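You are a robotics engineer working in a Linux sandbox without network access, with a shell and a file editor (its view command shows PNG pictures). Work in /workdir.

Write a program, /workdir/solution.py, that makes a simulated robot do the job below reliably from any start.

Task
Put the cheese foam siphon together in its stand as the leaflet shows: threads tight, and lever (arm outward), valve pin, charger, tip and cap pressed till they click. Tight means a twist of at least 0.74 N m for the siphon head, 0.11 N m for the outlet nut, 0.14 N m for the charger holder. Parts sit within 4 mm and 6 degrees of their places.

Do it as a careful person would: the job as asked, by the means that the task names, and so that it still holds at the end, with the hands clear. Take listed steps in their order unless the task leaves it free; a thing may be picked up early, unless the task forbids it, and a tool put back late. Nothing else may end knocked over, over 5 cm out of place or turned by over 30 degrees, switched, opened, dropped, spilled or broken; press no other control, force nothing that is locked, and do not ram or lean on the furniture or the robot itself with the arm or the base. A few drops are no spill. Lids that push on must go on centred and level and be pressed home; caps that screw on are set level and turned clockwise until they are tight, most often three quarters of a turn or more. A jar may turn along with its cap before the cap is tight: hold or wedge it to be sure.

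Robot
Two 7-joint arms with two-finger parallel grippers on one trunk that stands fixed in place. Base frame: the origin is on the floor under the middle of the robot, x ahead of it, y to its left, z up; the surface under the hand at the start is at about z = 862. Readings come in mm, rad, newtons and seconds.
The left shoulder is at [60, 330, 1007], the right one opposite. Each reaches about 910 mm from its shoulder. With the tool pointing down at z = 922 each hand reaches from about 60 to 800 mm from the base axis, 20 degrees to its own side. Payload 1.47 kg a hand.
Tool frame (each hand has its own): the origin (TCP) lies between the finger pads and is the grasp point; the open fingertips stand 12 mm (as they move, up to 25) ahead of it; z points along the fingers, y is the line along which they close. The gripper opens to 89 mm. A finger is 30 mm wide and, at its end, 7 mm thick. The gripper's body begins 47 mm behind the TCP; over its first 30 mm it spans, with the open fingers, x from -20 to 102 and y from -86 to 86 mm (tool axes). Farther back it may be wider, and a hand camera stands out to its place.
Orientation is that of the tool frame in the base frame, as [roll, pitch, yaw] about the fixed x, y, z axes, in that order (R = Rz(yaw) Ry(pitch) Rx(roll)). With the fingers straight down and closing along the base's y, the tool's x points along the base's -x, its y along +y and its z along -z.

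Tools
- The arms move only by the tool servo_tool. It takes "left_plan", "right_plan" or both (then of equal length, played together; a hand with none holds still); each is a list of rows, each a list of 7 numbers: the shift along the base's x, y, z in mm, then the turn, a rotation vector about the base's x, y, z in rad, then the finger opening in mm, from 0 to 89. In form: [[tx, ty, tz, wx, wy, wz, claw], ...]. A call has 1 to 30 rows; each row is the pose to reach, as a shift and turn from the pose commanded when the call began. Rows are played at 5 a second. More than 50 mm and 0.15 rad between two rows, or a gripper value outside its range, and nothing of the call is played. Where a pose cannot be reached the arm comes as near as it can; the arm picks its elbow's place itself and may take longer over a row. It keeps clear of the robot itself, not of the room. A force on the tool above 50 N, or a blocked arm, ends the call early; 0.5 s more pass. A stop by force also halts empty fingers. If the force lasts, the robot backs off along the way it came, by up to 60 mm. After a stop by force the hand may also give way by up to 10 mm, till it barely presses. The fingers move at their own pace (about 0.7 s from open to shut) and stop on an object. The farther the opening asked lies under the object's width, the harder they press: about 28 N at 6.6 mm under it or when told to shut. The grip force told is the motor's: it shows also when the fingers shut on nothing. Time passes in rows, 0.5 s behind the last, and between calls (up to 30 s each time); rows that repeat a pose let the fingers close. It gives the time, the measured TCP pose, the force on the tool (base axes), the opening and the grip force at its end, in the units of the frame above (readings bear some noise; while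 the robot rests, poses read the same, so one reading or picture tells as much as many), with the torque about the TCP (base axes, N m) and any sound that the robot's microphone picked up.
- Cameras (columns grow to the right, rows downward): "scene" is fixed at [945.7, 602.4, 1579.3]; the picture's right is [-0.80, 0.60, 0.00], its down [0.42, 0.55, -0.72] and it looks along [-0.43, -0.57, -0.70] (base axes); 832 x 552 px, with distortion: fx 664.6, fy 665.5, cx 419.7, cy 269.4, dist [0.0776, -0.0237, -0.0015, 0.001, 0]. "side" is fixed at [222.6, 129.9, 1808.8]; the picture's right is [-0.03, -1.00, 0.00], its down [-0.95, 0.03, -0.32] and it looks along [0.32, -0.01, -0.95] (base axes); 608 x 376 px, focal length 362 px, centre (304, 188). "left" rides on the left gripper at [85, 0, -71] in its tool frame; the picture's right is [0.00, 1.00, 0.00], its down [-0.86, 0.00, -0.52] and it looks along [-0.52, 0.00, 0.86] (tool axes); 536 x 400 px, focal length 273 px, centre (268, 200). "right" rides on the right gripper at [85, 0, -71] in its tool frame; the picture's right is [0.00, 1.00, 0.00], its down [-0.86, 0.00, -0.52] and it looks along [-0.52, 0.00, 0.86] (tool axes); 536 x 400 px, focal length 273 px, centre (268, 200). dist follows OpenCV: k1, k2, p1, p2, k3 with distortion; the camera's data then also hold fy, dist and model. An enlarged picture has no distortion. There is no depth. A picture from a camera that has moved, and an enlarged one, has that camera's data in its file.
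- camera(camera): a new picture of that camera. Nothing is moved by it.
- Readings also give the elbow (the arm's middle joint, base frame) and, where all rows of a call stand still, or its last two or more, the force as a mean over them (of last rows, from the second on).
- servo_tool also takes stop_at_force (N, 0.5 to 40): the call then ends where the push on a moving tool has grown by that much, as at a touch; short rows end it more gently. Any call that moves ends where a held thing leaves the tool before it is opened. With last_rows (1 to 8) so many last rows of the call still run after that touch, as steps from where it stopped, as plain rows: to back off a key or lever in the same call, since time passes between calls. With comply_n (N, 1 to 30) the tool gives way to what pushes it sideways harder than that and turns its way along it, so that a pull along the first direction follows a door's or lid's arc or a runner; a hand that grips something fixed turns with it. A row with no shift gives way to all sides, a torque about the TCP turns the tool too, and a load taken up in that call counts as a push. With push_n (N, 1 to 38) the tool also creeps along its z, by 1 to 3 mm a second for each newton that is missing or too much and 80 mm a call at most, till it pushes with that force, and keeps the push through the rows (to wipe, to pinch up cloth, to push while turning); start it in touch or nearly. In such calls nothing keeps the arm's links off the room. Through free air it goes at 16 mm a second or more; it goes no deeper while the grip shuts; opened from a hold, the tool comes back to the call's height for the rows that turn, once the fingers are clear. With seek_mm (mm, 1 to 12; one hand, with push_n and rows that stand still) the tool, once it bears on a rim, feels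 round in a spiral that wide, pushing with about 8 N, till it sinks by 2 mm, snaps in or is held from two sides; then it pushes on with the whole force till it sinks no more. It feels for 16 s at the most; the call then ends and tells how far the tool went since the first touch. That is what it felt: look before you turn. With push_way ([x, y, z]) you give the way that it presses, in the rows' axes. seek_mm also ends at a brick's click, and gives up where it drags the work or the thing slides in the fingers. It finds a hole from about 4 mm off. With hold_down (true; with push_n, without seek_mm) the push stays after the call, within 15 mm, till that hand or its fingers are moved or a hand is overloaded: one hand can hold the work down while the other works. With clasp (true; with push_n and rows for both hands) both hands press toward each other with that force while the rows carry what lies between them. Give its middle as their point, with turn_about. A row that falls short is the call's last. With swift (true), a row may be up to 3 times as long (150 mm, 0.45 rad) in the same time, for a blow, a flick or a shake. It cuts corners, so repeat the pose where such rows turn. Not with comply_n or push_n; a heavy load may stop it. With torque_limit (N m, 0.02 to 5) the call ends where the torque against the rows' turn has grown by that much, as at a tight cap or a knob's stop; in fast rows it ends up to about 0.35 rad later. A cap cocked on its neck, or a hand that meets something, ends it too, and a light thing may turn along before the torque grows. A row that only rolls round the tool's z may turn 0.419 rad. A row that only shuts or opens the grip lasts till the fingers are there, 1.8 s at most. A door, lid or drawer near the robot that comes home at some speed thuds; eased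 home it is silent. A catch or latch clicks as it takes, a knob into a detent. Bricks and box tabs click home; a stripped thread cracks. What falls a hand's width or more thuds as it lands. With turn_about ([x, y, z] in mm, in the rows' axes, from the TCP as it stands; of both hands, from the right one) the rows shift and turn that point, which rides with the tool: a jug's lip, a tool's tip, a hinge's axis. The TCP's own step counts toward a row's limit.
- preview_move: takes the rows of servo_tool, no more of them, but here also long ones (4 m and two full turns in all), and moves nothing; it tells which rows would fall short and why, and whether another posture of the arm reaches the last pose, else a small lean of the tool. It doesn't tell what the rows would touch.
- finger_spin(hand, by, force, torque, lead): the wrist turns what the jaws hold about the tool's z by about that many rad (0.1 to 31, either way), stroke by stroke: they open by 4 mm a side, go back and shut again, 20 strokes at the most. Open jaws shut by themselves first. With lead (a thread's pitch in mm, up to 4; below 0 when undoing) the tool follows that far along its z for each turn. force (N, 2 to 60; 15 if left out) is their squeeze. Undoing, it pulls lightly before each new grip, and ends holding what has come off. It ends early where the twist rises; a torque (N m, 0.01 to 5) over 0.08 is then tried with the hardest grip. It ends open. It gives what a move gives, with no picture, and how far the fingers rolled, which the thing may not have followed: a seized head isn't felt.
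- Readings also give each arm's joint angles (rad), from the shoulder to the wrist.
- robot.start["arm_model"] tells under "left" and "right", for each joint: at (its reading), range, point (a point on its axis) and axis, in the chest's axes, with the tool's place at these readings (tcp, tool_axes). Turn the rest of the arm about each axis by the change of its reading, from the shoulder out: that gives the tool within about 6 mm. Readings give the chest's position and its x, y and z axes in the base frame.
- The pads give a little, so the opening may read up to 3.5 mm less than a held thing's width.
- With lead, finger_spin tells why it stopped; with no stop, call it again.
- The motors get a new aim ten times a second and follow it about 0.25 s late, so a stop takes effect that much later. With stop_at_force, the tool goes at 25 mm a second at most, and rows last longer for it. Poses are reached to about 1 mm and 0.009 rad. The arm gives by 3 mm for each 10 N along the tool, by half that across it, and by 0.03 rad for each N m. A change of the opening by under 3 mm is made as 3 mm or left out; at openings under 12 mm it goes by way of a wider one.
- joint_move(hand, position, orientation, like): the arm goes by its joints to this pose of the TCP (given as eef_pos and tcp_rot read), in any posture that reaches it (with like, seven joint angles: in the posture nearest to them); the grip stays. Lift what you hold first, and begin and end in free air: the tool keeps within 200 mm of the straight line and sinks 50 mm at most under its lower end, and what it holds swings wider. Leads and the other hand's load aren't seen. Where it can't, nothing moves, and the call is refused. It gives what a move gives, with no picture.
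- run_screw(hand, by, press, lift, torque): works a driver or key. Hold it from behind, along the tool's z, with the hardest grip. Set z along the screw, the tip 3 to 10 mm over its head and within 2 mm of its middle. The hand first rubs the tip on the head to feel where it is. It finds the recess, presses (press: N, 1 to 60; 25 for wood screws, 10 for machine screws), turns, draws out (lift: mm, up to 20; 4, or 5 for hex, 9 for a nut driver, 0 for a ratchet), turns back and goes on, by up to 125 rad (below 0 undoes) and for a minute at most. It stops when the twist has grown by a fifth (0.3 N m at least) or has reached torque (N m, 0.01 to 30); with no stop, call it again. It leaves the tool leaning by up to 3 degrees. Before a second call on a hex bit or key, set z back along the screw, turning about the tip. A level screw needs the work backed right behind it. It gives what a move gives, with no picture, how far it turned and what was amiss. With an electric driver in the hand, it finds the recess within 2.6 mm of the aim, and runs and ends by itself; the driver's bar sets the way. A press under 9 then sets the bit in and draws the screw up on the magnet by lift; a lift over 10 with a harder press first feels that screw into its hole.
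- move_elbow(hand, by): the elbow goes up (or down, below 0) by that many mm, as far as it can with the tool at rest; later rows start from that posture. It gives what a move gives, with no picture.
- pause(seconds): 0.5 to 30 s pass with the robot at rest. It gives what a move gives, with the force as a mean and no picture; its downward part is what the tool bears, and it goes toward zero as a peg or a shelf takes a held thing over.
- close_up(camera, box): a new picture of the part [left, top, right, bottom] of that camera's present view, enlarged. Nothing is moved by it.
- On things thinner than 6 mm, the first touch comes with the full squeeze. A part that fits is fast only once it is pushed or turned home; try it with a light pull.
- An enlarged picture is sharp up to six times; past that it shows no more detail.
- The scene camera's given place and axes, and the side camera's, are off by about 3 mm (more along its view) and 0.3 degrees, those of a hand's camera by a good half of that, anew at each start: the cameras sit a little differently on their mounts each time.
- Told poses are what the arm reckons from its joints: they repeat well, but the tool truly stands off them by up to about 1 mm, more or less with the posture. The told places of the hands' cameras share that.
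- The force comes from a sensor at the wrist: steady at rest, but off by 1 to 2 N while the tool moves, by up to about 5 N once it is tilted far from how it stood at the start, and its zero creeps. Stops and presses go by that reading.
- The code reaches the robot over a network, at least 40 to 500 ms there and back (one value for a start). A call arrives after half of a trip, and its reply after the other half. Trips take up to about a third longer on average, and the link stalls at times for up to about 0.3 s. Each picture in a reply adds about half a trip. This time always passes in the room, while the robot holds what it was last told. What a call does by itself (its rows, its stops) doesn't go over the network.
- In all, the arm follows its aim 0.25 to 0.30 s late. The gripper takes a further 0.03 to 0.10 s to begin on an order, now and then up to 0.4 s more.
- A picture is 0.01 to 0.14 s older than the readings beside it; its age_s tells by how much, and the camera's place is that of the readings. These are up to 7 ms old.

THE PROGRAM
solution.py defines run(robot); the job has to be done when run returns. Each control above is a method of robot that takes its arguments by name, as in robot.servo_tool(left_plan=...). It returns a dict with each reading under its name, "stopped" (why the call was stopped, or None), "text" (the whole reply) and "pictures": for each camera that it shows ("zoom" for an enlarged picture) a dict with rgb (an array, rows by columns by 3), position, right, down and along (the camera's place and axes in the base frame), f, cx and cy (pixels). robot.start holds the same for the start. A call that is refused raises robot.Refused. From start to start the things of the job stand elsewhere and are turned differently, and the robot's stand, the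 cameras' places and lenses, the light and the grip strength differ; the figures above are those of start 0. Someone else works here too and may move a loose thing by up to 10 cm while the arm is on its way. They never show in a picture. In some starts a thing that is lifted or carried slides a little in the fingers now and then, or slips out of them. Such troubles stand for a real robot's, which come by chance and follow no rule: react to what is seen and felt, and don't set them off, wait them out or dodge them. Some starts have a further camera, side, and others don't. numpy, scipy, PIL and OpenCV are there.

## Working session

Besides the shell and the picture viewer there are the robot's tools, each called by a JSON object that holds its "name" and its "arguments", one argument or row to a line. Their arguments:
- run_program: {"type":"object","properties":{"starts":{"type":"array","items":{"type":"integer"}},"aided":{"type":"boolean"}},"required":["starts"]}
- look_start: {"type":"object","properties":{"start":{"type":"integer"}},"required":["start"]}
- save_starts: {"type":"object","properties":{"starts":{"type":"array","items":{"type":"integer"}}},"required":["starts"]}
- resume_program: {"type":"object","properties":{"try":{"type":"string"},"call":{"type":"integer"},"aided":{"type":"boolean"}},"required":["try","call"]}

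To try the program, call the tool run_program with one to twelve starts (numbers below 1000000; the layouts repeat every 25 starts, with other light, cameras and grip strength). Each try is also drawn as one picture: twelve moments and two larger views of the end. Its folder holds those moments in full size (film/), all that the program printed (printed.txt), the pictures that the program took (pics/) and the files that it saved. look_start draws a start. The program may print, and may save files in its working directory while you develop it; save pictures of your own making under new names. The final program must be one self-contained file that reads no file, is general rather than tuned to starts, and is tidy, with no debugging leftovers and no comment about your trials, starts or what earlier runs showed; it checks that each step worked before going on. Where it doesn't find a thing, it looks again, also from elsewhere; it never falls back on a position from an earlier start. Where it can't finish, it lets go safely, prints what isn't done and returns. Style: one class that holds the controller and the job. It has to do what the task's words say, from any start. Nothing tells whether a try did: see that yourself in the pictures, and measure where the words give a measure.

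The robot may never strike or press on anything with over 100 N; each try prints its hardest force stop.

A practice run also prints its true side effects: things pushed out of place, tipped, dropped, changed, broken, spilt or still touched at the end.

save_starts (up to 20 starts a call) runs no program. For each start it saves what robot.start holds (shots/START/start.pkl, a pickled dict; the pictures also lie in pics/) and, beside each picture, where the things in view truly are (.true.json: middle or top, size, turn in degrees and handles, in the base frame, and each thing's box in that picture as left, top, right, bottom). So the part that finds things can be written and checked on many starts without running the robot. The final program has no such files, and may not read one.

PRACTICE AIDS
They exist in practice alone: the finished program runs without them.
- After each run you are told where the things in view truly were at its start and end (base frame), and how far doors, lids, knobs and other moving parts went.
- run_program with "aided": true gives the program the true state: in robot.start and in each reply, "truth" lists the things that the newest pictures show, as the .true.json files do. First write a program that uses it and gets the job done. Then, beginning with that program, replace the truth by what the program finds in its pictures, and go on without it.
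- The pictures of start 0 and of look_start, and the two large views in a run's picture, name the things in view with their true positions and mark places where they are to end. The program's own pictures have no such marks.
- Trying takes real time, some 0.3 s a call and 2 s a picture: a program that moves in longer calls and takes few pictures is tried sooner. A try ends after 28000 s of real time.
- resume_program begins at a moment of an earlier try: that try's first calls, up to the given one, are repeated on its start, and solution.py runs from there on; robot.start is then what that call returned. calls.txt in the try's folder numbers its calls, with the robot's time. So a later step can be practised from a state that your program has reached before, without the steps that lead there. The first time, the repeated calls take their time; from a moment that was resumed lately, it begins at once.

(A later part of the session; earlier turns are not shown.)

{"name": "run_program", "arguments": {
  "starts": [25,28,32,36,37,41,44,56],
  "aided": true
}}

```text
start 25: the program ran to its end; ended at 1319 s after 755 calls; force stops 0; side effects: none; picture: runs/024_start25/film.png
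truly, at the start (base frame, mm): siphon stand middle [494.0, 105.0, 881.0], turned 10.0 degrees; siphon bottle middle [791.0, 278.0, 934.0], turned -74.0 degrees; neck sieve middle [822.0, 172.0, 871.0], turned -28.0 degrees; head gasket middle [695.0, 217.0, 867.0], turned 59.0 degrees; siphon head middle [656.0, 135.0, 884.0], turned 135.0 degrees; siphon lever middle [633.0, -83.0, 868.0], turned 147.0 degrees; brass valve pin middle [491.0, -64.0, 866.0], turned 75.0 degrees; outlet nut middle [614.0, -33.0, 873.0], turned 93.0 degrees; gas charger middle [306.0, -104.0, 871.0], turned 146.0 degrees; charger holder middle [338.0, -17.0, 875.0], turned 37.0 degrees; foam tip middle [406.0, -157.0, 871.0], turned 119.0 degrees; tip cap middle [388.0, -70.0, 871.0], turned 2.0 degrees; small drying block middle [511.0, -158.0, 878.0], turned -135.0 degrees
truly, at the end (base frame, mm): siphon stand middle [494.0, 105.0, 881.0], turned 10.0 degrees; siphon bottle middle [495.0, 103.0, 942.0], turned -134.0 degrees; neck sieve middle [495.0, 104.0, 1010.0], turned -60.0 degrees; head gasket middle [495.0, 104.0, 1018.0], turned 45.0 degrees; siphon head middle [495.0, 103.0, 1025.0], turned -65.0 degrees; siphon lever middle [463.0, 92.0, 1031.0], turned -64.0 degrees; brass valve pin middle [488.0, 119.0, 1050.0], turned 65.0 degrees; outlet nut middle [488.0, 119.0, 1057.0], turned -146.0 degrees; gas charger middle [501.0, 90.0, 1067.0], turned -64.0 degrees; charger holder middle [501.0, 90.0, 1074.0], turned -59.0 degrees; foam tip middle [488.0, 119.0, 1088.0], turned 101.0 degrees; tip cap middle [488.0, 119.0, 1104.0], turned 40.0 degrees
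.0] yaw 40.0 tilt 0 [1095.0, 1113.0]
real 2706 s, in calls 2268 s, cpu 347 s, pictures 170, 441 MB

start 28: the program ran to its end; ended at 1122 s after 648 calls; force stops 0; side effects: none; picture: runs/024_start28/film.png
truly, at the start (base frame, mm): siphon stand middle [503.0, 63.0, 881.0], turned 111.0 degrees; siphon bottle middle [565.0, -77.0, 934.0], turned 71.0 degrees; neck sieve middle [578.0, 165.0, 871.0], turned -133.0 degrees; head gasket middle [374.0, -37.0, 867.0], turned 50.0 degrees; siphon head middle [700.0, 145.0, 884.0], turned 45.0 degrees; siphon lever middle [247.0, -206.0, 868.0], turned 152.0 degrees; brass valve pin middle [644.0, -13.0, 866.0], turned -33.0 degrees; outlet nut middle [311.0, -69.0, 873.0], turned 178.0 degrees; gas charger middle [298.0, -184.0, 871.0], turned -56.0 degrees; charger holder middle [478.0, -269.0, 875.0], turned -14.0 degrees; foam tip middle [515.0, -165.0, 871.0], turned 167.0 degrees; tip cap middle [341.0, -146.0, 871.0], turned -33.0 degrees; small drying block middle [379.0, -220.0, 878.0], turned -139.0 degrees; leaflet middle [683.0, -328.0, 983.0], turned -133.0 degrees
truly, at the end (base frame, mm): siphon stand middle [502.0, 63.0, 881.0], turned 111.0 degrees; siphon bottle middle [501.0, 63.0, 942.0], turned 120.0 degrees; neck sieve middle [501.0, 62.0, 1010.0], turned -115.0 degrees; head gasket middle [502.0, 63.0, 1018.0], turned 98.0 degrees; siphon head middle [501.0, 63.0, 1025.0], turned -122.0 degrees; siphon lever middle [475.0, 84.0, 1031.0], turned -125.0 degrees; brass valve pin middle [510.0, 78.0, 1050.0], turned -45.0 degrees; outlet nut middle [510.0, 78.0, 1057.0], turned -168.0 degrees; gas charger middle [493.0, 51.0, 1067.0], turned 123.0 degrees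; charger holder middle [493.0, 51.0, 1074.0], turned -98.0 degrees; foam tip middle [510.0, 78.0, 1088.0], turned 45.0 degrees; tip cap middle [510.0, 78.0, 1104.0], turned 148.0 degrees; small drying block middle [379.0, -220.0, 878.0], turned -139.0 degrees; leaflet middle [683.0, -328.0, 983.0], turned -133.0 degrees
0] yaw 148.0 tilt 0 [1095.0, 1113.0]
real 2239 s, in calls 1983 s, cpu 149 s, pictures 111, 361 MB

start 32: the program ran to its end; ended at 1301 s after 711 calls; force stops 0; side effects: none; picture: runs/024_start32/film.png
truly, at the start (base frame, mm): siphon stand middle [344.0, -46.0, 881.0], turned 137.0 degrees; siphon bottle middle [697.0, 201.0, 934.0], turned -129.0 degrees; neck sieve middle [698.0, 48.0, 871.0], turned -137.0 degrees; head gasket middle [787.0, 121.0, 867.0], turned -149.0 degrees; siphon head middle [632.0, 253.0, 884.0], turned 126.0 degrees; siphon lever middle [436.0, -55.0, 868.0], turned 120.0 degrees; brass valve pin middle [525.0, -20.0, 866.0], turned -101.0 degrees; outlet nut middle [619.0, -149.0, 873.0], turned 108.0 degrees; gas charger middle [614.0, 65.0, 871.0], turned -111.0 degrees; charger holder middle [685.0, -83.0, 875.0], turned 25.0 degrees; foam tip middle [517.0, 128.0, 871.0], turned -15.0 degrees; tip cap middle [586.0, 209.0, 871.0], turned -133.0 degrees; small drying block middle [511.0, -158.0, 878.0], turned -135.0 degrees
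truly, at the end (base frame, mm): siphon stand middle [344.0, -46.0, 881.0], turned 137.0 degrees; siphon bottle middle [343.0, -46.0, 942.0], turned -71.0 degrees; neck sieve middle [343.0, -46.0, 1010.0], turned -140.0 degrees; head gasket middle [341.0, -46.0, 1018.0], turned 158.0 degrees; siphon head middle [343.0, -46.0, 1025.0], turned -125.0 degrees; siphon lever middle [317.0, -24.0, 1031.0], turned -126.0 degrees; brass valve pin middle [352.0, -32.0, 1050.0], turned -47.0 degrees; outlet nut middle [352.0, -32.0, 1057.0], turned -119.0 degrees; gas charger middle [334.0, -58.0, 1067.0], turned 53.0 degrees; charger holder middle [334.0, -58.0, 1074.0], turned -63.0 degrees; foam tip middle [352.0, -32.0, 1088.0], turned 62.0 degrees; tip cap middle [352.0, -32.0, 1104.0], turned -149.0 degrees
] yaw -149.0 tilt 0 [1095.0, 1113.0]
real 2562 s, in calls 2317 s, cpu 135 s, pictures 115, 361 MB

start 36: the program ran to its end; ended at 1194 s after 695 calls; force stops 0; side effects: none; picture: runs/024_start36/film.png
truly, at the start (base frame, mm): siphon stand middle [625.0, -47.0, 881.0], turned 81.0 degrees; siphon bottle middle [470.0, -145.0, 934.0], turned 36.0 degrees; neck sieve middle [448.0, 45.0, 871.0], turned 148.0 degrees; head gasket middle [661.0, 246.0, 867.0], turned 137.0 degrees; siphon head middle [580.0, 115.0, 884.0], turned 117.0 degrees; siphon lever middle [713.0, -103.0, 868.0], turned 112.0 degrees; brass valve pin middle [548.0, 55.0, 866.0], turned 67.0 degrees; outlet nut middle [585.0, -253.0, 873.0], turned 77.0 degrees; gas charger middle [421.0, -56.0, 871.0], turned -80.0 degrees; charger holder middle [490.0, 0.0, 875.0], turned -145.0 degrees; foam tip middle [357.0, -156.0, 871.0], turned -137.0 degrees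; tip cap middle [647.0, -192.0, 871.0], turned 90.0 degrees; small drying block middle [511.0, -228.0, 878.0], turned -135.0 degrees
truly, at the end (base frame, mm): siphon stand middle [504.0, -52.0, 881.0], turned 81.0 degrees; siphon bottle middle [503.0, -52.0, 942.0], turned 90.0 degrees; neck sieve middle [503.0, -52.0, 1010.0], turned -173.0 degrees; head gasket middle [503.0, -53.0, 1018.0], turned 129.0 degrees; siphon head middle [503.0, -52.0, 1025.0], turned -9.0 degrees; siphon lever middle [495.0, -84.0, 1031.0], turned -11.0 degrees; brass valve pin middle [487.0, -49.0, 1050.0], turned 98.0 degrees; outlet nut middle [487.0, -49.0, 1057.0], turned -153.0 degrees; gas charger middle [518.0, -54.0, 1067.0], turned -40.0 degrees; charger holder middle [518.0, -54.0, 1074.0], turned -36.0 degrees; foam tip middle [487.0, -49.0, 1088.0], turned -175.0 degrees; tip cap middle [487.0, -49.0, 1104.0], turned 63.0 degrees; small drying block middle [511.0, -228.0, 878.0], turned -135.0 degrees
.0] yaw 63.0 tilt 0 [1095.0, 1113.0]
real 2227 s, in calls 1999 s, cpu 144 s, pictures 117, 360 MB

start 37: the program ran to its end; ended at 1197 s after 708 calls; force stops 0; side effects: none; picture: runs/024_start37/film.png
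truly, at the start (base frame, mm): siphon stand middle [466.0, -16.0, 881.0], turned 128.0 degrees; siphon bottle middle [793.0, 115.0, 934.0], turned 70.0 degrees; neck sieve middle [558.0, 59.0, 871.0], turned 176.0 degrees; head gasket middle [720.0, 197.0, 867.0], turned 120.0 degrees; siphon head middle [659.0, 52.0, 884.0], turned 132.0 degrees; siphon lever middle [672.0, -196.0, 868.0], turned -99.0 degrees; brass valve pin middle [626.0, -136.0, 866.0], turned 138.0 degrees; outlet nut middle [723.0, -45.0, 873.0], turned 27.0 degrees; gas charger middle [620.0, -53.0, 871.0], turned -55.0 degrees; charger holder middle [356.0, -114.0, 875.0], turned 53.0 degrees; foam tip middle [522.0, -107.0, 871.0], turned -4.0 degrees; tip cap middle [421.0, -216.0, 871.0], turned -58.0 degrees; small drying block middle [511.0, -228.0, 878.0], turned -135.0 degrees
truly, at the end (base frame, mm): siphon stand middle [465.0, -16.0, 881.0], turned 128.0 degrees; siphon bottle middle [466.0, -15.0, 942.0], turned 60.0 degrees; neck sieve middle [466.0, -15.0, 1010.0], turned -157.0 degrees; head gasket middle [466.0, -15.0, 1018.0], turned 137.0 degrees; siphon head middle [466.0, -15.0, 1025.0], turned 18.0 degrees; siphon lever middle [473.0, -47.0, 1031.0], turned 17.0 degrees; brass valve pin middle [449.0, -20.0, 1050.0], turned -108.0 degrees; outlet nut middle [449.0, -20.0, 1057.0], turned -164.0 degrees; gas charger middle [480.0, -10.0, 1067.0], turned -71.0 degrees; charger holder middle [480.0, -10.0, 1074.0], turned -67.0 degrees; foam tip middle [449.0, -20.0, 1088.0], turned -161.0 degrees; tip cap middle [449.0, -20.0, 1104.0], turned -8.0 degrees; small drying block middle [511.0, -228.0, 878.0], turned -135.0 degrees
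.0] yaw -8.0 tilt 0 [1095.0, 1113.0]
real 2548 s, in calls 2127 s, cpu 295 s, pictures 146, 419 MB

start 41: the program ran to its end; ended at 1131 s after 695 calls; force stops 0; side effects: none; picture: runs/024_start41/film.png
truly, at the start (base frame, mm): siphon stand middle [615.0, 202.0, 881.0], turned 4.0 degrees; siphon bottle middle [743.0, 222.0, 934.0], turned 161.0 degrees; neck sieve middle [705.0, -61.0, 871.0], turned -149.0 degrees; head gasket middle [618.0, -12.0, 867.0], turned -113.0 degrees; siphon head middle [479.0, 189.0, 884.0], turned 148.0 degrees; siphon lever middle [587.0, -91.0, 868.0], turned 58.0 degrees; brass valve pin middle [526.0, 15.0, 866.0], turned 58.0 degrees; outlet nut middle [539.0, -340.0, 873.0], turned -48.0 degrees; gas charger middle [811.0, -283.0, 871.0], turned 122.0 degrees; charger holder middle [587.0, -267.0, 875.0], turned -21.0 degrees; foam tip middle [682.0, 22.0, 871.0], turned 136.0 degrees; tip cap middle [510.0, -76.0, 871.0], turned 1.0 degrees
truly, at the end (base frame, mm): siphon stand middle [527.0, 98.0, 881.0], turned 2.0 degrees; siphon bottle middle [526.0, 98.0, 942.0], turned 109.0 degrees; neck sieve middle [525.0, 99.0, 1010.0], turned -145.0 degrees; head gasket middle [526.0, 99.0, 1018.0], turned -124.0 degrees; siphon head middle [526.0, 98.0, 1025.0], turned -56.0 degrees; siphon lever middle [496.0, 82.0, 1031.0], turned -57.0 degrees; brass valve pin middle [516.0, 112.0, 1050.0], turned -55.0 degrees; outlet nut middle [516.0, 112.0, 1057.0], turned 179.0 degrees; gas charger middle [534.0, 86.0, 1067.0], turned -69.0 degrees; charger holder middle [534.0, 86.0, 1074.0], turned -75.0 degrees; foam tip middle [516.0, 112.0, 1088.0], turned 116.0 degrees; tip cap middle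 [516.0, 112.0, 1104.0], turned -21.0 degrees
0] yaw -21.0 tilt 0 [1095.0, 1113.0]
real 2208 s, in calls 1919 s, cpu 150 s, pictures 115, 361 MB

start 44: the program ran to its end; ended at 1198 s after 686 calls; force stops 0; side effects: none; picture: runs/024_start44/film.png
truly, at the start (base frame, mm): siphon stand middle [513.0, -29.0, 881.0], turned -137.0 degrees; siphon bottle middle [615.0, -105.0, 934.0], turned -2.0 degrees; neck sieve middle [602.0, 93.0, 871.0], turned 43.0 degrees; head gasket middle [523.0, 146.0, 867.0], turned -81.0 degrees; siphon head middle [671.0, 46.0, 884.0], turned 9.0 degrees; siphon lever middle [370.0, -230.0, 870.0], turned 45.0 degrees; brass valve pin middle [350.0, -143.0, 866.0], turned 93.0 degrees; outlet nut middle [414.0, 87.0, 873.0], turned -37.0 degrees; gas charger middle [559.0, -188.0, 871.0], turned 17.0 degrees; charger holder middle [285.0, -142.0, 875.0], turned -44.0 degrees; foam tip middle [433.0, -83.0, 871.0], turned -25.0 degrees; tip cap middle [374.0, -12.0, 871.0], turned 37.0 degrees; small drying block middle [427.0, -202.0, 878.0], turned -132.0 degrees
truly, at the end (base frame, mm): siphon stand middle [480.0, 29.0, 881.0], turned -138.0 degrees; siphon bottle middle [482.0, 29.0, 942.0], turned -55.0 degrees; neck sieve middle [482.0, 28.0, 1010.0], turned -30.0 degrees; head gasket middle [482.0, 28.0, 1018.0], turned -152.0 degrees; siphon head middle [482.0, 29.0, 1025.0], turned 123.0 degrees; siphon lever middle [511.0, 44.0, 1031.0], turned 122.0 degrees; brass valve pin middle [491.0, 14.0, 1050.0], turned -103.0 degrees; outlet nut middle [491.0, 14.0, 1057.0], turned -36.0 degrees; gas charger middle [473.0, 41.0, 1067.0], turned -62.0 degrees; charger holder middle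 [473.0, 41.0, 1074.0], turned -39.0 degrees; foam tip middle [491.0, 14.0, 1088.0], turned -58.0 degrees; tip cap middle [491.0, 14.0, 1104.0], turned -168.0 degrees; small drying block middle [428.0, -195.0, 878.0], turned -126.0 degrees
] yaw -168.0 tilt 0 [1095.0, 1113.0]
real 2443 s, in calls 2138 s, cpu 187 s, pictures 122, 362 MB

start 56: the program ran to its end; ended at 1270 s after 638 calls; force stops 0; side effects: none; picture: runs/024_start56/film.png
truly, at the start (base frame, mm): siphon stand middle [445.0, 1.0, 881.0], turned -31.0 degrees; siphon bottle middle [732.0, -44.0, 934.0], turned -9.0 degrees; neck sieve middle [669.0, -139.0, 871.0], turned -133.0 degrees; head gasket middle [525.0, -85.0, 867.0], turned 46.0 degrees; siphon head middle [667.0, 37.0, 884.0], turned -17.0 degrees; siphon lever middle [624.0, -107.0, 868.0], turned -151.0 degrees; brass valve pin middle [557.0, -52.0, 866.0], turned 143.0 degrees; outlet nut middle [625.0, -223.0, 873.0], turned -78.0 degrees; gas charger middle [642.0, -342.0, 859.0], turned -42.0 degrees; charger holder middle [430.0, -204.0, 875.0], turned 112.0 degrees; foam tip middle [350.0, -203.0, 871.0], turned 137.0 degrees; tip cap middle [605.0, -25.0, 871.0], turned -54.0 degrees; small drying block middle [476.0, -264.0, 878.0], turned -135.0 degrees
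truly, at the end (base frame, mm): siphon stand middle [445.0, 1.0, 881.0], turned -31.0 degrees; siphon bottle middle [445.0, 2.0, 942.0], turned 4.0 degrees; neck sieve middle [444.0, 3.0, 1010.0], turned -135.0 degrees; head gasket middle [444.0, 2.0, 1018.0], turned 24.0 degrees; siphon head middle [445.0, 2.0, 1025.0], turned 142.0 degrees; siphon lever middle [468.0, 26.0, 1031.0], turned 140.0 degrees; brass valve pin middle [458.0, -8.0, 1050.0], turned -71.0 degrees; outlet nut middle [458.0, -8.0, 1057.0], turned -168.0 degrees; gas charger middle [433.0, 11.0, 1067.0], turned 94.0 degrees; charger holder middle [433.0, 11.0, 1074.0], turned -31.0 degrees; foam tip middle [458.0, -8.0, 1088.0], turned -41.0 degrees; tip cap middle [458.0, -8.0, 1104.0], turned -108.0 degrees; small drying block middle [476.0, -264.0, 878.0], turned -135.0 degrees
] yaw -108.0 tilt 0 [1095.0, 1113.0]
real 2439 s, in calls 2195 s, cpu 139 s, pictures 116, 361 MB
```

```bash
cd /workdir && ls && wc -l src/*.py && cat dev/mk
```

```text
__pycache__
dev
pics
runs
shots
solution.py
src
start0
tmp
   283 src/0_head.py
    65 src/1_init.py
   292 src/2_plan.py
   125 src/3_see.py
   170 src/4_fit.py
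   286 src/5_find.py
   239 src/6_take.py
   217 src/7_set.py
   165 src/8_fasten.py
   116 src/9_run.py
  1958 total
#!/bin/bash
# mk [experiment [run call]]: build solution.py (with dev hooks if an experiment is named; with the saved state of run at call)
cd /workdir; cat src/*.py > dev/sol.py
if [ -n "$1" ]; then cat dev/sol.py dev/hook.py dev/$1.py > solution.py; else cp dev/sol.py solution.py; fi
if [ -n "$2" ]; then python3 -c "
import pickle,base64,zlib
print('SNAP=%r'%base64.b64encode(zlib.compress(pickle.load(open('runs/$2/snaps.pkl','rb'))[$3])))" >> solution.py; fi
cat dev/sol.py dev/hook.py > dev/soldev.py
python3 -m py_compile solution.py && date
```

```bash
cd /workdir && cat src/0_head.py src/9_run.py
```

```text
"""Puts the cheese foam siphon together in its stand.

Units are mm, rad and newtons. A pose is a 4 x 4 matrix, in the base frame unless said otherwise.
A part's own frame has its origin in the middle of its foot, with z up as it sits in the siphon.
"""
import heapq
import itertools
import operator
import re

import cv2
import numpy as np
from scipy.spatial.distance import cdist
from scipy.spatial.transform import Rotation

X, Y, Z = np.eye(3)
HANDS = ("left", "right")
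OTHER = {"left": "right", "right": "left"}
WORTH = operator.itemgetter("worth")

# The arm's links with all joints at zero; the left arm counts every other joint the other way round.
UPPER_ARM = np.array([52.5, 0, 293.0])
FOREARM = np.array([-77.5, 0, 342.5])
WRIST = np.array([-76.0, 0, 246.8])
JOINT_SIGNS = {"left": np.array([-1, 1, -1, 1, -1, 1, -1]), "right": np.ones(7)}
JOINT_SPARE = np.array([(0.1, -0.1), (0.1, -0.1), (0.1, -0.1), (0.9, -0.3), (0.1, -0.1), (0.6, -0.4), (0.1, -0.1)])

MAT_Z = 862.0
TABLE_Z = 850.0
MAT_HALF = np.array([187.5, 330.0])
LEAFLET_LEAN = 0.52
STAND_RADIUS = 60

# Turned shapes: (radius, height, colour of the face that begins there), from the foot's middle outward.
PROFILES = {
    "stand": [(0, 0, "steel"), (59.7, 0, "steel"), (59.7, 7.1, "steel"), (58.6, 8.9, "steel"), (36.6, 8.9, "steel"),
              (36.6, 38, "steel"), (33.6, 38, "steel"), (32.2, 36.4, "steel"), (32.2, 9.5, "steel"), (0, 9.5, None)],
    "bottle": [(0, 0, None), (25, 0, None), (30.85, 4.8, "mirror"), (30.85, 112.4, None), (21.85, 128.3, None),
               (21.85, 145.2, "steel"), (18.75, 145.2, "hollow"), (18.75, 20, "steel"), (0, 20, None)],
    "sieve": [(0, 0, None), (15, 0, "white"), (17.6, 3, "white"), (17.6, 14, "white"), (21.5, 14, "white"),
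              (21.5, 18, "white"), (15, 18, "steel"), (15, 3.1, "steel"), (0, 3.1, None)],
    "gasket": [(10.4, 0, "red"), (13, 0, "red"), (14.5, 1.5, "red"), (14.5, 6, "red"), (21.4, 6, "red"),
               (21.4, 10, "red"), (10.4, 10, "red"), (10.4, 0, None)],
    "head": [(0, 15, "steel"), (22.5, 15, "steel"), (22.5, 0, "steel"), (28.8, 0, "steel"), (29.05, 4.2, "black"),
             (29.05, 23.9, "steel"), (28.95, 28.9, "steel"), (26.93, 32, "steel"), (0, 32, None)],
    "outlet": [(0, 0, None), (7.95, 0, "steel"), (7.95, 11.4, "steel"), (7.45, 11.9, "steel"), (5.3, 11.9, "steel"),
               (4.5, 11.2, "steel"), (4.5, 0, "steel"), (0, 0, None)],
    "inlet": [(0, 0, None), (9.85, 0, "steel"), (9.85, 11.4, "steel"), (9.27, 11.9, "steel"), (5.6, 11.9, "steel"),
              (4.8, 11.2, "steel"), (4.8, 0, "steel"), (0, 0, None)],
    "peg": [(0, 0, None), (3, 0, "steel"), (3, 6, "steel"), (2, 7, "steel"), (0, 7, None)],
    "lever": [(0, 8, "black"), (3.9, 8, "black"), (3.9, 0, "black"), (7, 0, "black"), (7, 9.1, "black"),
              (6, 10.1, "black"), (0, 10.1, None)],
    "stub": [(0, 0, "black"), (4, 0, "black"), (4, 6.5, None)],
    "bend": [(4, 0, "black"), (4, 3, None)],
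    "arm": [(0, 0, "black"), (4, 0, "black"), (4, 19, None)],
    "pin": [(0, 0, "brass"), (2.8, 0, "brass"), (3.85, 1, "brass"), (3.85, 4, None), (3.85, 5.9, "brass"),
            (3.85, 24.1, None), (3.85, 26, "brass"), (3.85, 29, "brass"), (2.8, 30, "brass"), (0, 30, None)],
    "nut": [(0, 33, "black"), (8.9, 33, "black"), (8.9, 0, "black"), (11.6, 0, "black"), (11.6, 34.1, "black"),
            (10.6, 36, "black"), (4.8, 36, "black"), (4.8, 43, "black"), (3.8, 44, "black"), (0, 44, None)],
    "charger": [(0, 0, "blue"), (3.1, 0, "blue"), (4.1, 0.9, "blue"), (4.1, 12.7, "blue"), (7.8, 20, "blue"),
                (8.9, 25, "blue"), (8.9, 56.8, "blue"), (6.8, 62.9, "blue"), (0, 65.2, None)],
    "holder": [(0, 70, "black"), (11.5, 70, "black"), (11.5, 0, "steel"), (13.5, 0, "steel"),
               (13.5, 44.1, "black"), (13.8, 72, "steel"), (13.3, 74.3, "steel"), (11, 77, "steel"), (0, 77, None)],
    "tip": [(0, 8, None), (5.3, 8, None), (5.3, 0.8, None), (6.1, 0, "white"), (9.5, 0, "white"), (9.5, 16, "white"),
            (6, 22, "white"), (5, 31, "white"), (4, 33, "white"), (0, 33, None)],
    "cap": [(0, 10, None), (5.8, 10, None), (5.8, 0, "yellow"), (9, 0, "yellow"), (9, 15, "yellow"),
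            (7, 18, "yellow"), (0, 18, None)],
    "siphon": [(0, 0, None), (60, 0, None), (60, 9, None), (31, 9, None), (31, 250, None), (0, 250, None)],
    "post": [(0, 0, None), (7.5, 0, "blue"), (7.5, 19, "blue"), (3, 19, "blue"), (3, 27, "blue"), (0, 27, None)],
}
OUTLET = np.array([-17.0, 0, 32])
INLET = np.array([15.0, 0, 32])
PEG = np.array([-3.0, -21, 32])
ARM_END = np.array([28.1, 0, -18.1])
ARM_SLANT = -0.335

# Things that are more than one turned shape: (profile, where its foot is, its turn about y).
COMPOUNDS = {
    "head": [("head", (0, 0, 0), 0), ("outlet", OUTLET, 0), ("inlet", INLET, 0), ("peg", PEG, 0)],
    "bosses": [("outlet", OUTLET, 0), ("inlet", INLET, 0), ("peg", PEG, 0)],
    "lever": [("lever", (0, 0, 0), 0), ("stub", (8.5, 0, 6), 1.66), ("bend", (20.2, 0, 3.2), -0.96),
              ("arm", ARM_END, ARM_SLANT)],
    "tower": [("stand", (0, 0, 0), 0), ("bottle", (0, 0, 8), 0)],
    "block": [("post", (60, 6, 4), 0)],
    "leaflet": [],
}
# Square shapes: (lowest corner, highest corner, colour).
BOXES = {
    "block": [((-85, -29, 0), (85, 29, 4), "blue"), ((-85, -16, 4), (25, 28, 14), "blue")],
    "leaflet": [((0, -210, 1), (3, 210, 305), "paper")],
}
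# Colours against the mat's, as logarithms of lightness, green and warmth: (usual value, usual spread).
SHADES = np.float32([(1 / 3, 1 / 3, 1 / 3), (-0.5, 1, -0.5), (1, 0, -1)])
COLOURS = {
    "steel": ((-0.5, -0.10, 0.0), (2.0, 0.06, 0.2)), "white": ((0.3, -0.09, 0.04), (1.0, 0.055, 0.15)),
    "black": ((-1.6, -0.07, -0.02), (1.0, 0.075, 0.25)), "red": ((-0.7, -0.56, 1.08), (1.5, 0.35, 0.7)),
    "brass": ((-0.8, 0.28, 1.05), (1.5, 0.35, 0.75)), "yellow": ((-0.4, 0.38, 1.4), (1.5, 0.45, 0.9)),
    "blue": ((-0.7, -0.08, -0.8), (1.5, 0.25, 0.5)), "paper": ((0.2, -0.07, 0.08), (1.2, 0.1, 0.25)),
    "mirror": ((-0.5, -0.10, 0.0), (2.0, 0.07, 0.2)), "hollow": ((-1.4, -0.06, 0.0), (1.1, 0.1, 0.25)),
}
# The edges of these things show less clearly than those of the others.
FAINT = ("stand", "tower", "bottle", "head", "pin", "nut", "holder", "block", "leaflet")
# Where a camera looks over the mat from: (along the mat's x, to the hand's own side, height).
OVERLOOKS = ((0, 165, 380), (110, 230, 320), (-100, 230, 320), (110, 0, 320), (-100, 0, 320))
SURE, LIKELY, POSSIBLE = 0.8, 0.64, 0.44
FACETS = 48
STANDING = ("stand", "bottle", "sieve", "gasket", "head", "cap", "block", "tower")
PARTS = ("stand", "bottle", "sieve", "gasket", "head", "lever", "pin", "nut", "charger", "holder", "tip", "cap")
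SEARCH_ORDER = ("stand", "block", "bottle", "head", "sieve", "gasket", "holder", "charger", "cap", "pin", "nut", "tip",
                "lever")

# Where a part is taken: (height of the spot on its axis, width there, how far the fingertips reach past the spot,
# how far the spot may lie off the pads' middle, the height that has to stay bare to set the part in).
# With no bare height, the lying part is taken by its two ends, only to be laid elsewhere.
HANDLES = {
    "stand": [(26, 73.4, 11, 4, 10)], "bottle": [(85, 61.7, 12, 6, 45), (138, 43.7, 7, 7, 45)],
    "sieve": [(16, 43, 5, 9, 0)], "gasket": [(8, 43, 5, 9, -8)], "head": [(16, 58, 11, 4, -2)],
    "lever": [(5, 8, 4, 10, -99), (14, 8, 4, 7, 99), (5, 10.1, 6, 7, None), (23.3, 46.7, 5, 5, None)],
    "pin": [(22, 7.7, 4, 8, 13.3), (15, 30, 4, 7, None)], "nut": [(26, 23.2, 8, 7, 13.5), (22, 44, 8, 7, None)],
    "charger": [(46, 17.8, 8, 7, 22), (28, 17.8, 8, 7, 22), (32.6, 65.2, 8, 7, None)],
    "holder": [(56, 27.4, 9, 7, 40), (28, 27.4, 9, 7, 40), (38.5, 77, 9, 7, None)],
    "tip": [(10.5, 19, 7, 7, 1.2), (16.5, 33, 7, 7, None)], "cap": [(10, 18, 6, 7, -4)],
}
# The axes of the lever's handles: (where each begins, its turn about y).
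LEVER_AXES = [(ARM_END, ARM_SLANT), (ARM_END, ARM_SLANT), ((0, 0, 0), 0), ((31.9, 0, -16.8), -0.983)]
WIDTHS = {name: handles[0][1] for name, handles in HANDLES.items()}
# Where a part goes: (the part that bears it, its place and turn on that, how deep the two engage).
SEATS = {
    "bottle": ("stand", 8 * Z, 0, 30), "sieve": ("bottle", 131 * Z, 0, 14), "gasket": ("sieve", 12 * Z, 0, 6),
    "head": ("bottle", 133 * Z, 0, 19), "lever": ("head", PEG, -np.pi / 2, 7), "pin": ("head", OUTLET, 0, 12),
    "nut": ("head", OUTLET, 0, 30), "charger": ("head", INLET, 0, 12), "holder": ("head", INLET, 0, 65),
    "tip": ("nut", 36 * Z, 0, 8), "cap": ("tip", 23 * Z, 0, 10),
}
SQUASHED = {"gasket": 28}
CLICKING = ("lever", "pin", "charger", "tip", "cap")
EASY_REACH = 520
EASY_PICK = 6.0
STROKE = -3.6
CROWN = {"head": 14, "nut": 20, "holder": 54}
TIGHT = {"head": 0.74, "nut": 0.11, "holder": 0.14}


def unit(v):
    return v / (np.linalg.norm(v, axis=-1, keepdims=True) + 1e-12)


def dot(a, b):
    return np.sum(a * b, axis=-1)


def size(v):
    return np.linalg.norm(v, axis=-1)


def heading(azimuth, elevation=0.0):
    azimuth, elevation = np.broadcast_arrays(azimuth, elevation)
    return np.stack([np.cos(azimuth) * np.cos(elevation), np.sin(azimuth) * np.cos(elevation), np.sin(elevation)], -1)


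def bearing(v):
    return np.arctan2(v[..., 1], v[..., 0])


def wrap(angle):
    return (angle + np.pi) % (2 * np.pi) - np.pi


def circle(count):
    return np.arange(count) * 2 * np.pi / count


def grid(*axes):
    return [a.ravel() for a in np.meshgrid(*axes, indexing="ij")]


def evenly(weights, count):
    """Indices of so many samples, spread by their weights."""
    shares = np.sort(np.arange(count) * 0.618034 % 1)
    return np.searchsorted(np.cumsum(weights), shares * weights.sum())[:count * (len(weights) > 0)]


def shift(*v):
    """The pose(s) of a plain shift, given as one vector or as x, y and z."""
    v = np.asarray(v[0]) if len(v) == 1 else np.stack(np.broadcast_arrays(*v), -1)
    pose = np.tile(np.eye(4), v.shape[:-1] + (1, 1))
    pose[..., :3, 3] = v
    return pose


def turn(axis, angle=1.0):
    """The pose(s) of a plain turn by the rotation vector axis * angle."""
    vector = np.asarray(angle, float)[..., None] * axis
    pose = np.tile(np.eye(4), vector.shape[:-1] + (1, 1))
    pose[..., :3, :3] = Rotation.from_rotvec(vector.reshape(-1, 3)).as_matrix().reshape(vector.shape + (3,))
    return pose


def inverse(pose):
    return np.linalg.inv(pose)


def place(pose):
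    return pose[..., :3, 3]


def axis(pose, i=2):
    return pose[..., :3, i]


def carry(pose, points):
    """Points given in the pose's frame, in the frame around it."""
    return points @ np.swapaxes(pose[..., :3, :3], -1, -2) + (place(pose)[..., None, :] if np.ndim(points) > 1
                                                             else place(pose))


def twist(start, end):
    """The rotation vector that turns one pose's axes into another's."""
    return Rotation.from_matrix((end @ inverse(start))[:3, :3]).as_rotvec()


def angles(pose):
    """Roll, pitch and yaw of a pose."""
    yaw = bearing(axis(pose, 0))
    rest = turn(Z, -yaw) @ pose
    return [float(np.arctan2(-rest[1, 2], rest[1, 1])), float(np.arctan2(-rest[2, 0], rest[0, 0])), float(yaw)]


def tip_ahead(opening):
    """How far the fingertips stand ahead of the TCP at this opening."""
    return np.sqrt(55.0 ** 2 - (opening / 2 - 9) ** 2) - 30.0


def hand_boxes(opening):
    """Boxes round the half of the hand on the tool's +y side, as (lowest corner, highest corner)."""
    y, z = opening / 2, tip_ahead(opening)
    return np.array([
        [(-15.5, y, z - 38), (15.5, y + 6.5, z)], [(-8.5, y, z - 45), (8.5, y + 13, z - 11.5)],
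        [(-14, y + 1, z - 52), (14, y + 22, z - 38)], [(-14, y + 2, z - 75), (14, y + 38, z - 52)],
        [(-12, 0, -98), (12, y + 46, -48)], [(-26, 0, -82), (26, 57, -44)], [(-42, 0, -165), (42, 62, -78)],
        [(-62, 0, -124), (-35, 22, -74)], [(67, 0, -106), (114, 17, -55)], [(38, 0, -135), (85, 10, -80)]])


def box_distance(points, boxes):
    """Signed distance of each point (rows) to each box (columns)."""
    gap = np.maximum(boxes[:, 0] - points[:, None], points[:, None] - boxes[:, 1])
    return size(np.maximum(gap, 0)) + np.minimum(gap.max(-1), 0)


def box_corners(boxes):
    return np.array([corner for box in boxes for corner in itertools.product(*zip(box[0], box[1]))], float)


def boxes_cut(points, eye, boxes):
    """Whether the line from each point to the eye passes through one of the boxes."""
    way = (eye - points + 1e-9)[:, None, None]
    reach = (boxes - points[:, None, None]) / way
    enter, leave = reach.min(2).max(-1), reach.max(2).min(-1)
    return (np.maximum(enter, 0.002) < np.minimum(leave, 1)).any(1)


def profile_cut(points, eye, profile):
    """Whether the line from each point to the eye passes through a face of the turned shape."""
    corners = np.array([corner[:2] for corner in profile], float)
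    sides = np.diff(corners, axis=0)
    outward, upward = (unit(sides)[:, ::-1] * (1, -1)).T
    start, way = points[:, None], unit(eye - points)[:, None]
    level = outward * corners[:-1, 0] + upward * (corners[:-1, 1] - start[..., 2])
    a = outward ** 2 * dot(way[..., :2], way[..., :2]) - (upward * way[..., 2]) ** 2 + 1e-12
    b = outward ** 2 * dot(start[..., :2], way[..., :2]) + upward * way[..., 2] * level
    c = outward ** 2 * dot(start[..., :2], start[..., :2]) - level ** 2
    far = (np.multiply.outer((1, -1), np.sqrt(np.maximum(b ** 2 - a * c, 0))) - b) / a
    hits = start + far[..., None] * way
    off = np.stack([size(hits[..., :2]), hits[..., 2]], -1) - corners[:-1]
    on_face = size(off - np.clip(dot(off, sides) / dot(sides, sides), 0, 1)[..., None] * sides) < 0.01
    return (on_face & (far > 0)).any((0, 2))


def displaced(pose, middle, change):
    """The pose after a shift (first three numbers) and a turn (last three) about a point of its own."""
    pivot = carry(pose, middle)
    return shift(pivot + change[:3]) @ turn(change[3:]) @ shift(-pivot) @ pose


    # ------------------------------------------------------------------ the job

    def choose_site(self):
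        """Choose the stand's place: where it is, unless a hand can't work on the siphon from above there."""
        here = place(self.poses["stand"])
        spots = np.r_[[here], self.mat_spots(10, -50)]
        lanes = np.linspace(here, spots, 7)[1:]
        near, far = self.spans(spots)
        costs = (np.maximum(near - EASY_REACH, 0) / 8 + np.maximum(370 - near, 0) / 30 + np.maximum(far - 600, 0) / 50
                 + size(spots - here) / 250 + np.maximum(130 - self.mat_margin(spots), 0) / 40)
        for name, pose in self.poses.items():
            gaps = np.array([self.gaps(points, name, pose)[0].min(1) - STAND_RADIUS for points in lanes])
            if name != "stand":
                costs += np.clip(1 - gaps[-1] / 50, 0, 1) + (gaps.min(0) < 8) * (0.5 if name in PARTS else 99)
        best = 0 if near[0] < EASY_REACH + 25 and far[0] < 720 else np.argmin(costs)
        self.site, self.lane = (spots[best], lanes[:, best]) if size(spots[best] - here) > 15 else (here, [])

    def in_the_way(self, name, margin):
        """Whether a part lies this near to the stand's lane, or would be hard to take from beside the siphon."""
        if len(self.lane) and self.gaps(self.lane, name, self.poses[name])[0].min() < STAND_RADIUS + margin:
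            return True
        if name == "bottle":
            return False
        self.poses["siphon"] = shift(self.site)
        cost = self.plan_pick(name, self.ways_down)[0]
        del self.poses["siphon"]
        return cost > EASY_PICK and cost > self.plan_pick(name, self.ways_down)[0] + 2

    def move_stand(self):
        """Carry the heavy stand along its lane, just clear of the mat; tells whether there was room to try."""
        tools, _, costs, _ = self.grips("stand", self.poses["stand"])
        way = self.site - place(self.poses["stand"])
        routes = shift(np.outer((0, 0, 0.33, 0.67, 1, 1), way)) @ tools[:, None] @ shift(0, 0, (-55, 0, 0, 0, 0, -45))
        plans = [(*plan, hand) for hand in HANDS
                 for plan in self.foresee(hand, routes, ("stand",), costs=costs, opening=89, room=3)[:1]]
        if not plans:
            return False
        _, index, _, hand = min(plans)
        if self.pick("stand", hand, index, 16):
            self.nudge(hand, (self.site - place(self.scene()["stand"])) * (X + Y), pace=5, stop_at_force=10)
            self.nudge(hand, -20 * Z, pace=1.5, stop_at_force=12)
            self.let_go(hand)
            if not self.examine("stand", shift(*place(self.poses["stand"])[:2], MAT_Z)):
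                del self.poses["stand"]
        return True

    def prepare(self):
        """Find everything, and give the stand a clear place within reach; tells whether the work can begin."""
        if not self.find_mat([self.develop(camera, self.lenses[camera]) for camera in ("scene", *HANDS)]):
            return False
        self.find_leaflet()
        self.hunt(SEARCH_ORDER)
        for hand in HANDS:
            if self.locate("stand"):
                self.park(OTHER[hand])
                self.calibrate(hand)
        margin = 8
        for attempt in range(8):
            if not self.locate("stand"):
                return False
            self.choose_site()
            for name in PARTS[1:]:
                if (len(self.lane) or not attempt) and name in self.poses and self.in_the_way(name, margin):
                    self.relay(name)
            if not len(self.lane):
                break
            margin += 0 if self.move_stand() else 20
        self.built, self.done, self.lane = ["stand"], ["stand"], []
        return self.locate("stand")

    def fasten(self, name):
        """Make a part fast in the way that it needs; tells whether it is."""
        if name in TIGHT:
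            return self.screw(name)
        return name not in CLICKING or (name != "lever" or self.point_lever()) and self.press(name)

    def install(self, name):
        """Fetch a part, set it in, make it fast and check it; tells whether all that worked."""
        for _ in range(6):
            if name not in self.built:
                hand = self.fetch(name)
                if hand is None and (name in self.scene() or not self.fell_in(name)):
                    return False
                if hand and not self.set_in(hand):
                    continue
            fast = self.fasten(name)
            if name in self.built and self.sits(name) and fast:
                return True
        return False

    def withdraw(self):
        """Lay down or let go of what the hands still hold, and take them clear."""
        for hand in HANDS:
            if self.holds(hand):
                self.put_down(hand)
            elif self.opening(hand) > 3 and self.state[hand + "_grasp_force"] > 5:
                self.let_go(hand)
        for hand in HANDS:
            self.park(hand)

    def work(self):
        if self.prepare():
            self.done.extend(itertools.takewhile(self.install, PARTS[1:]))

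    def run(self):
        for step in (self.work, self.withdraw):
            try:
                step()
            except (self.robot.Refused, LookupError, ValueError) as trouble:
                print("Broken off:", repr(trouble))
        missing = [name for name in PARTS[1:] if name not in self.done]
        print("Not fitted: " + ", ".join(missing) if missing else "The siphon is put together.")


def run(robot):
    SiphonAssembler(robot).run()
```

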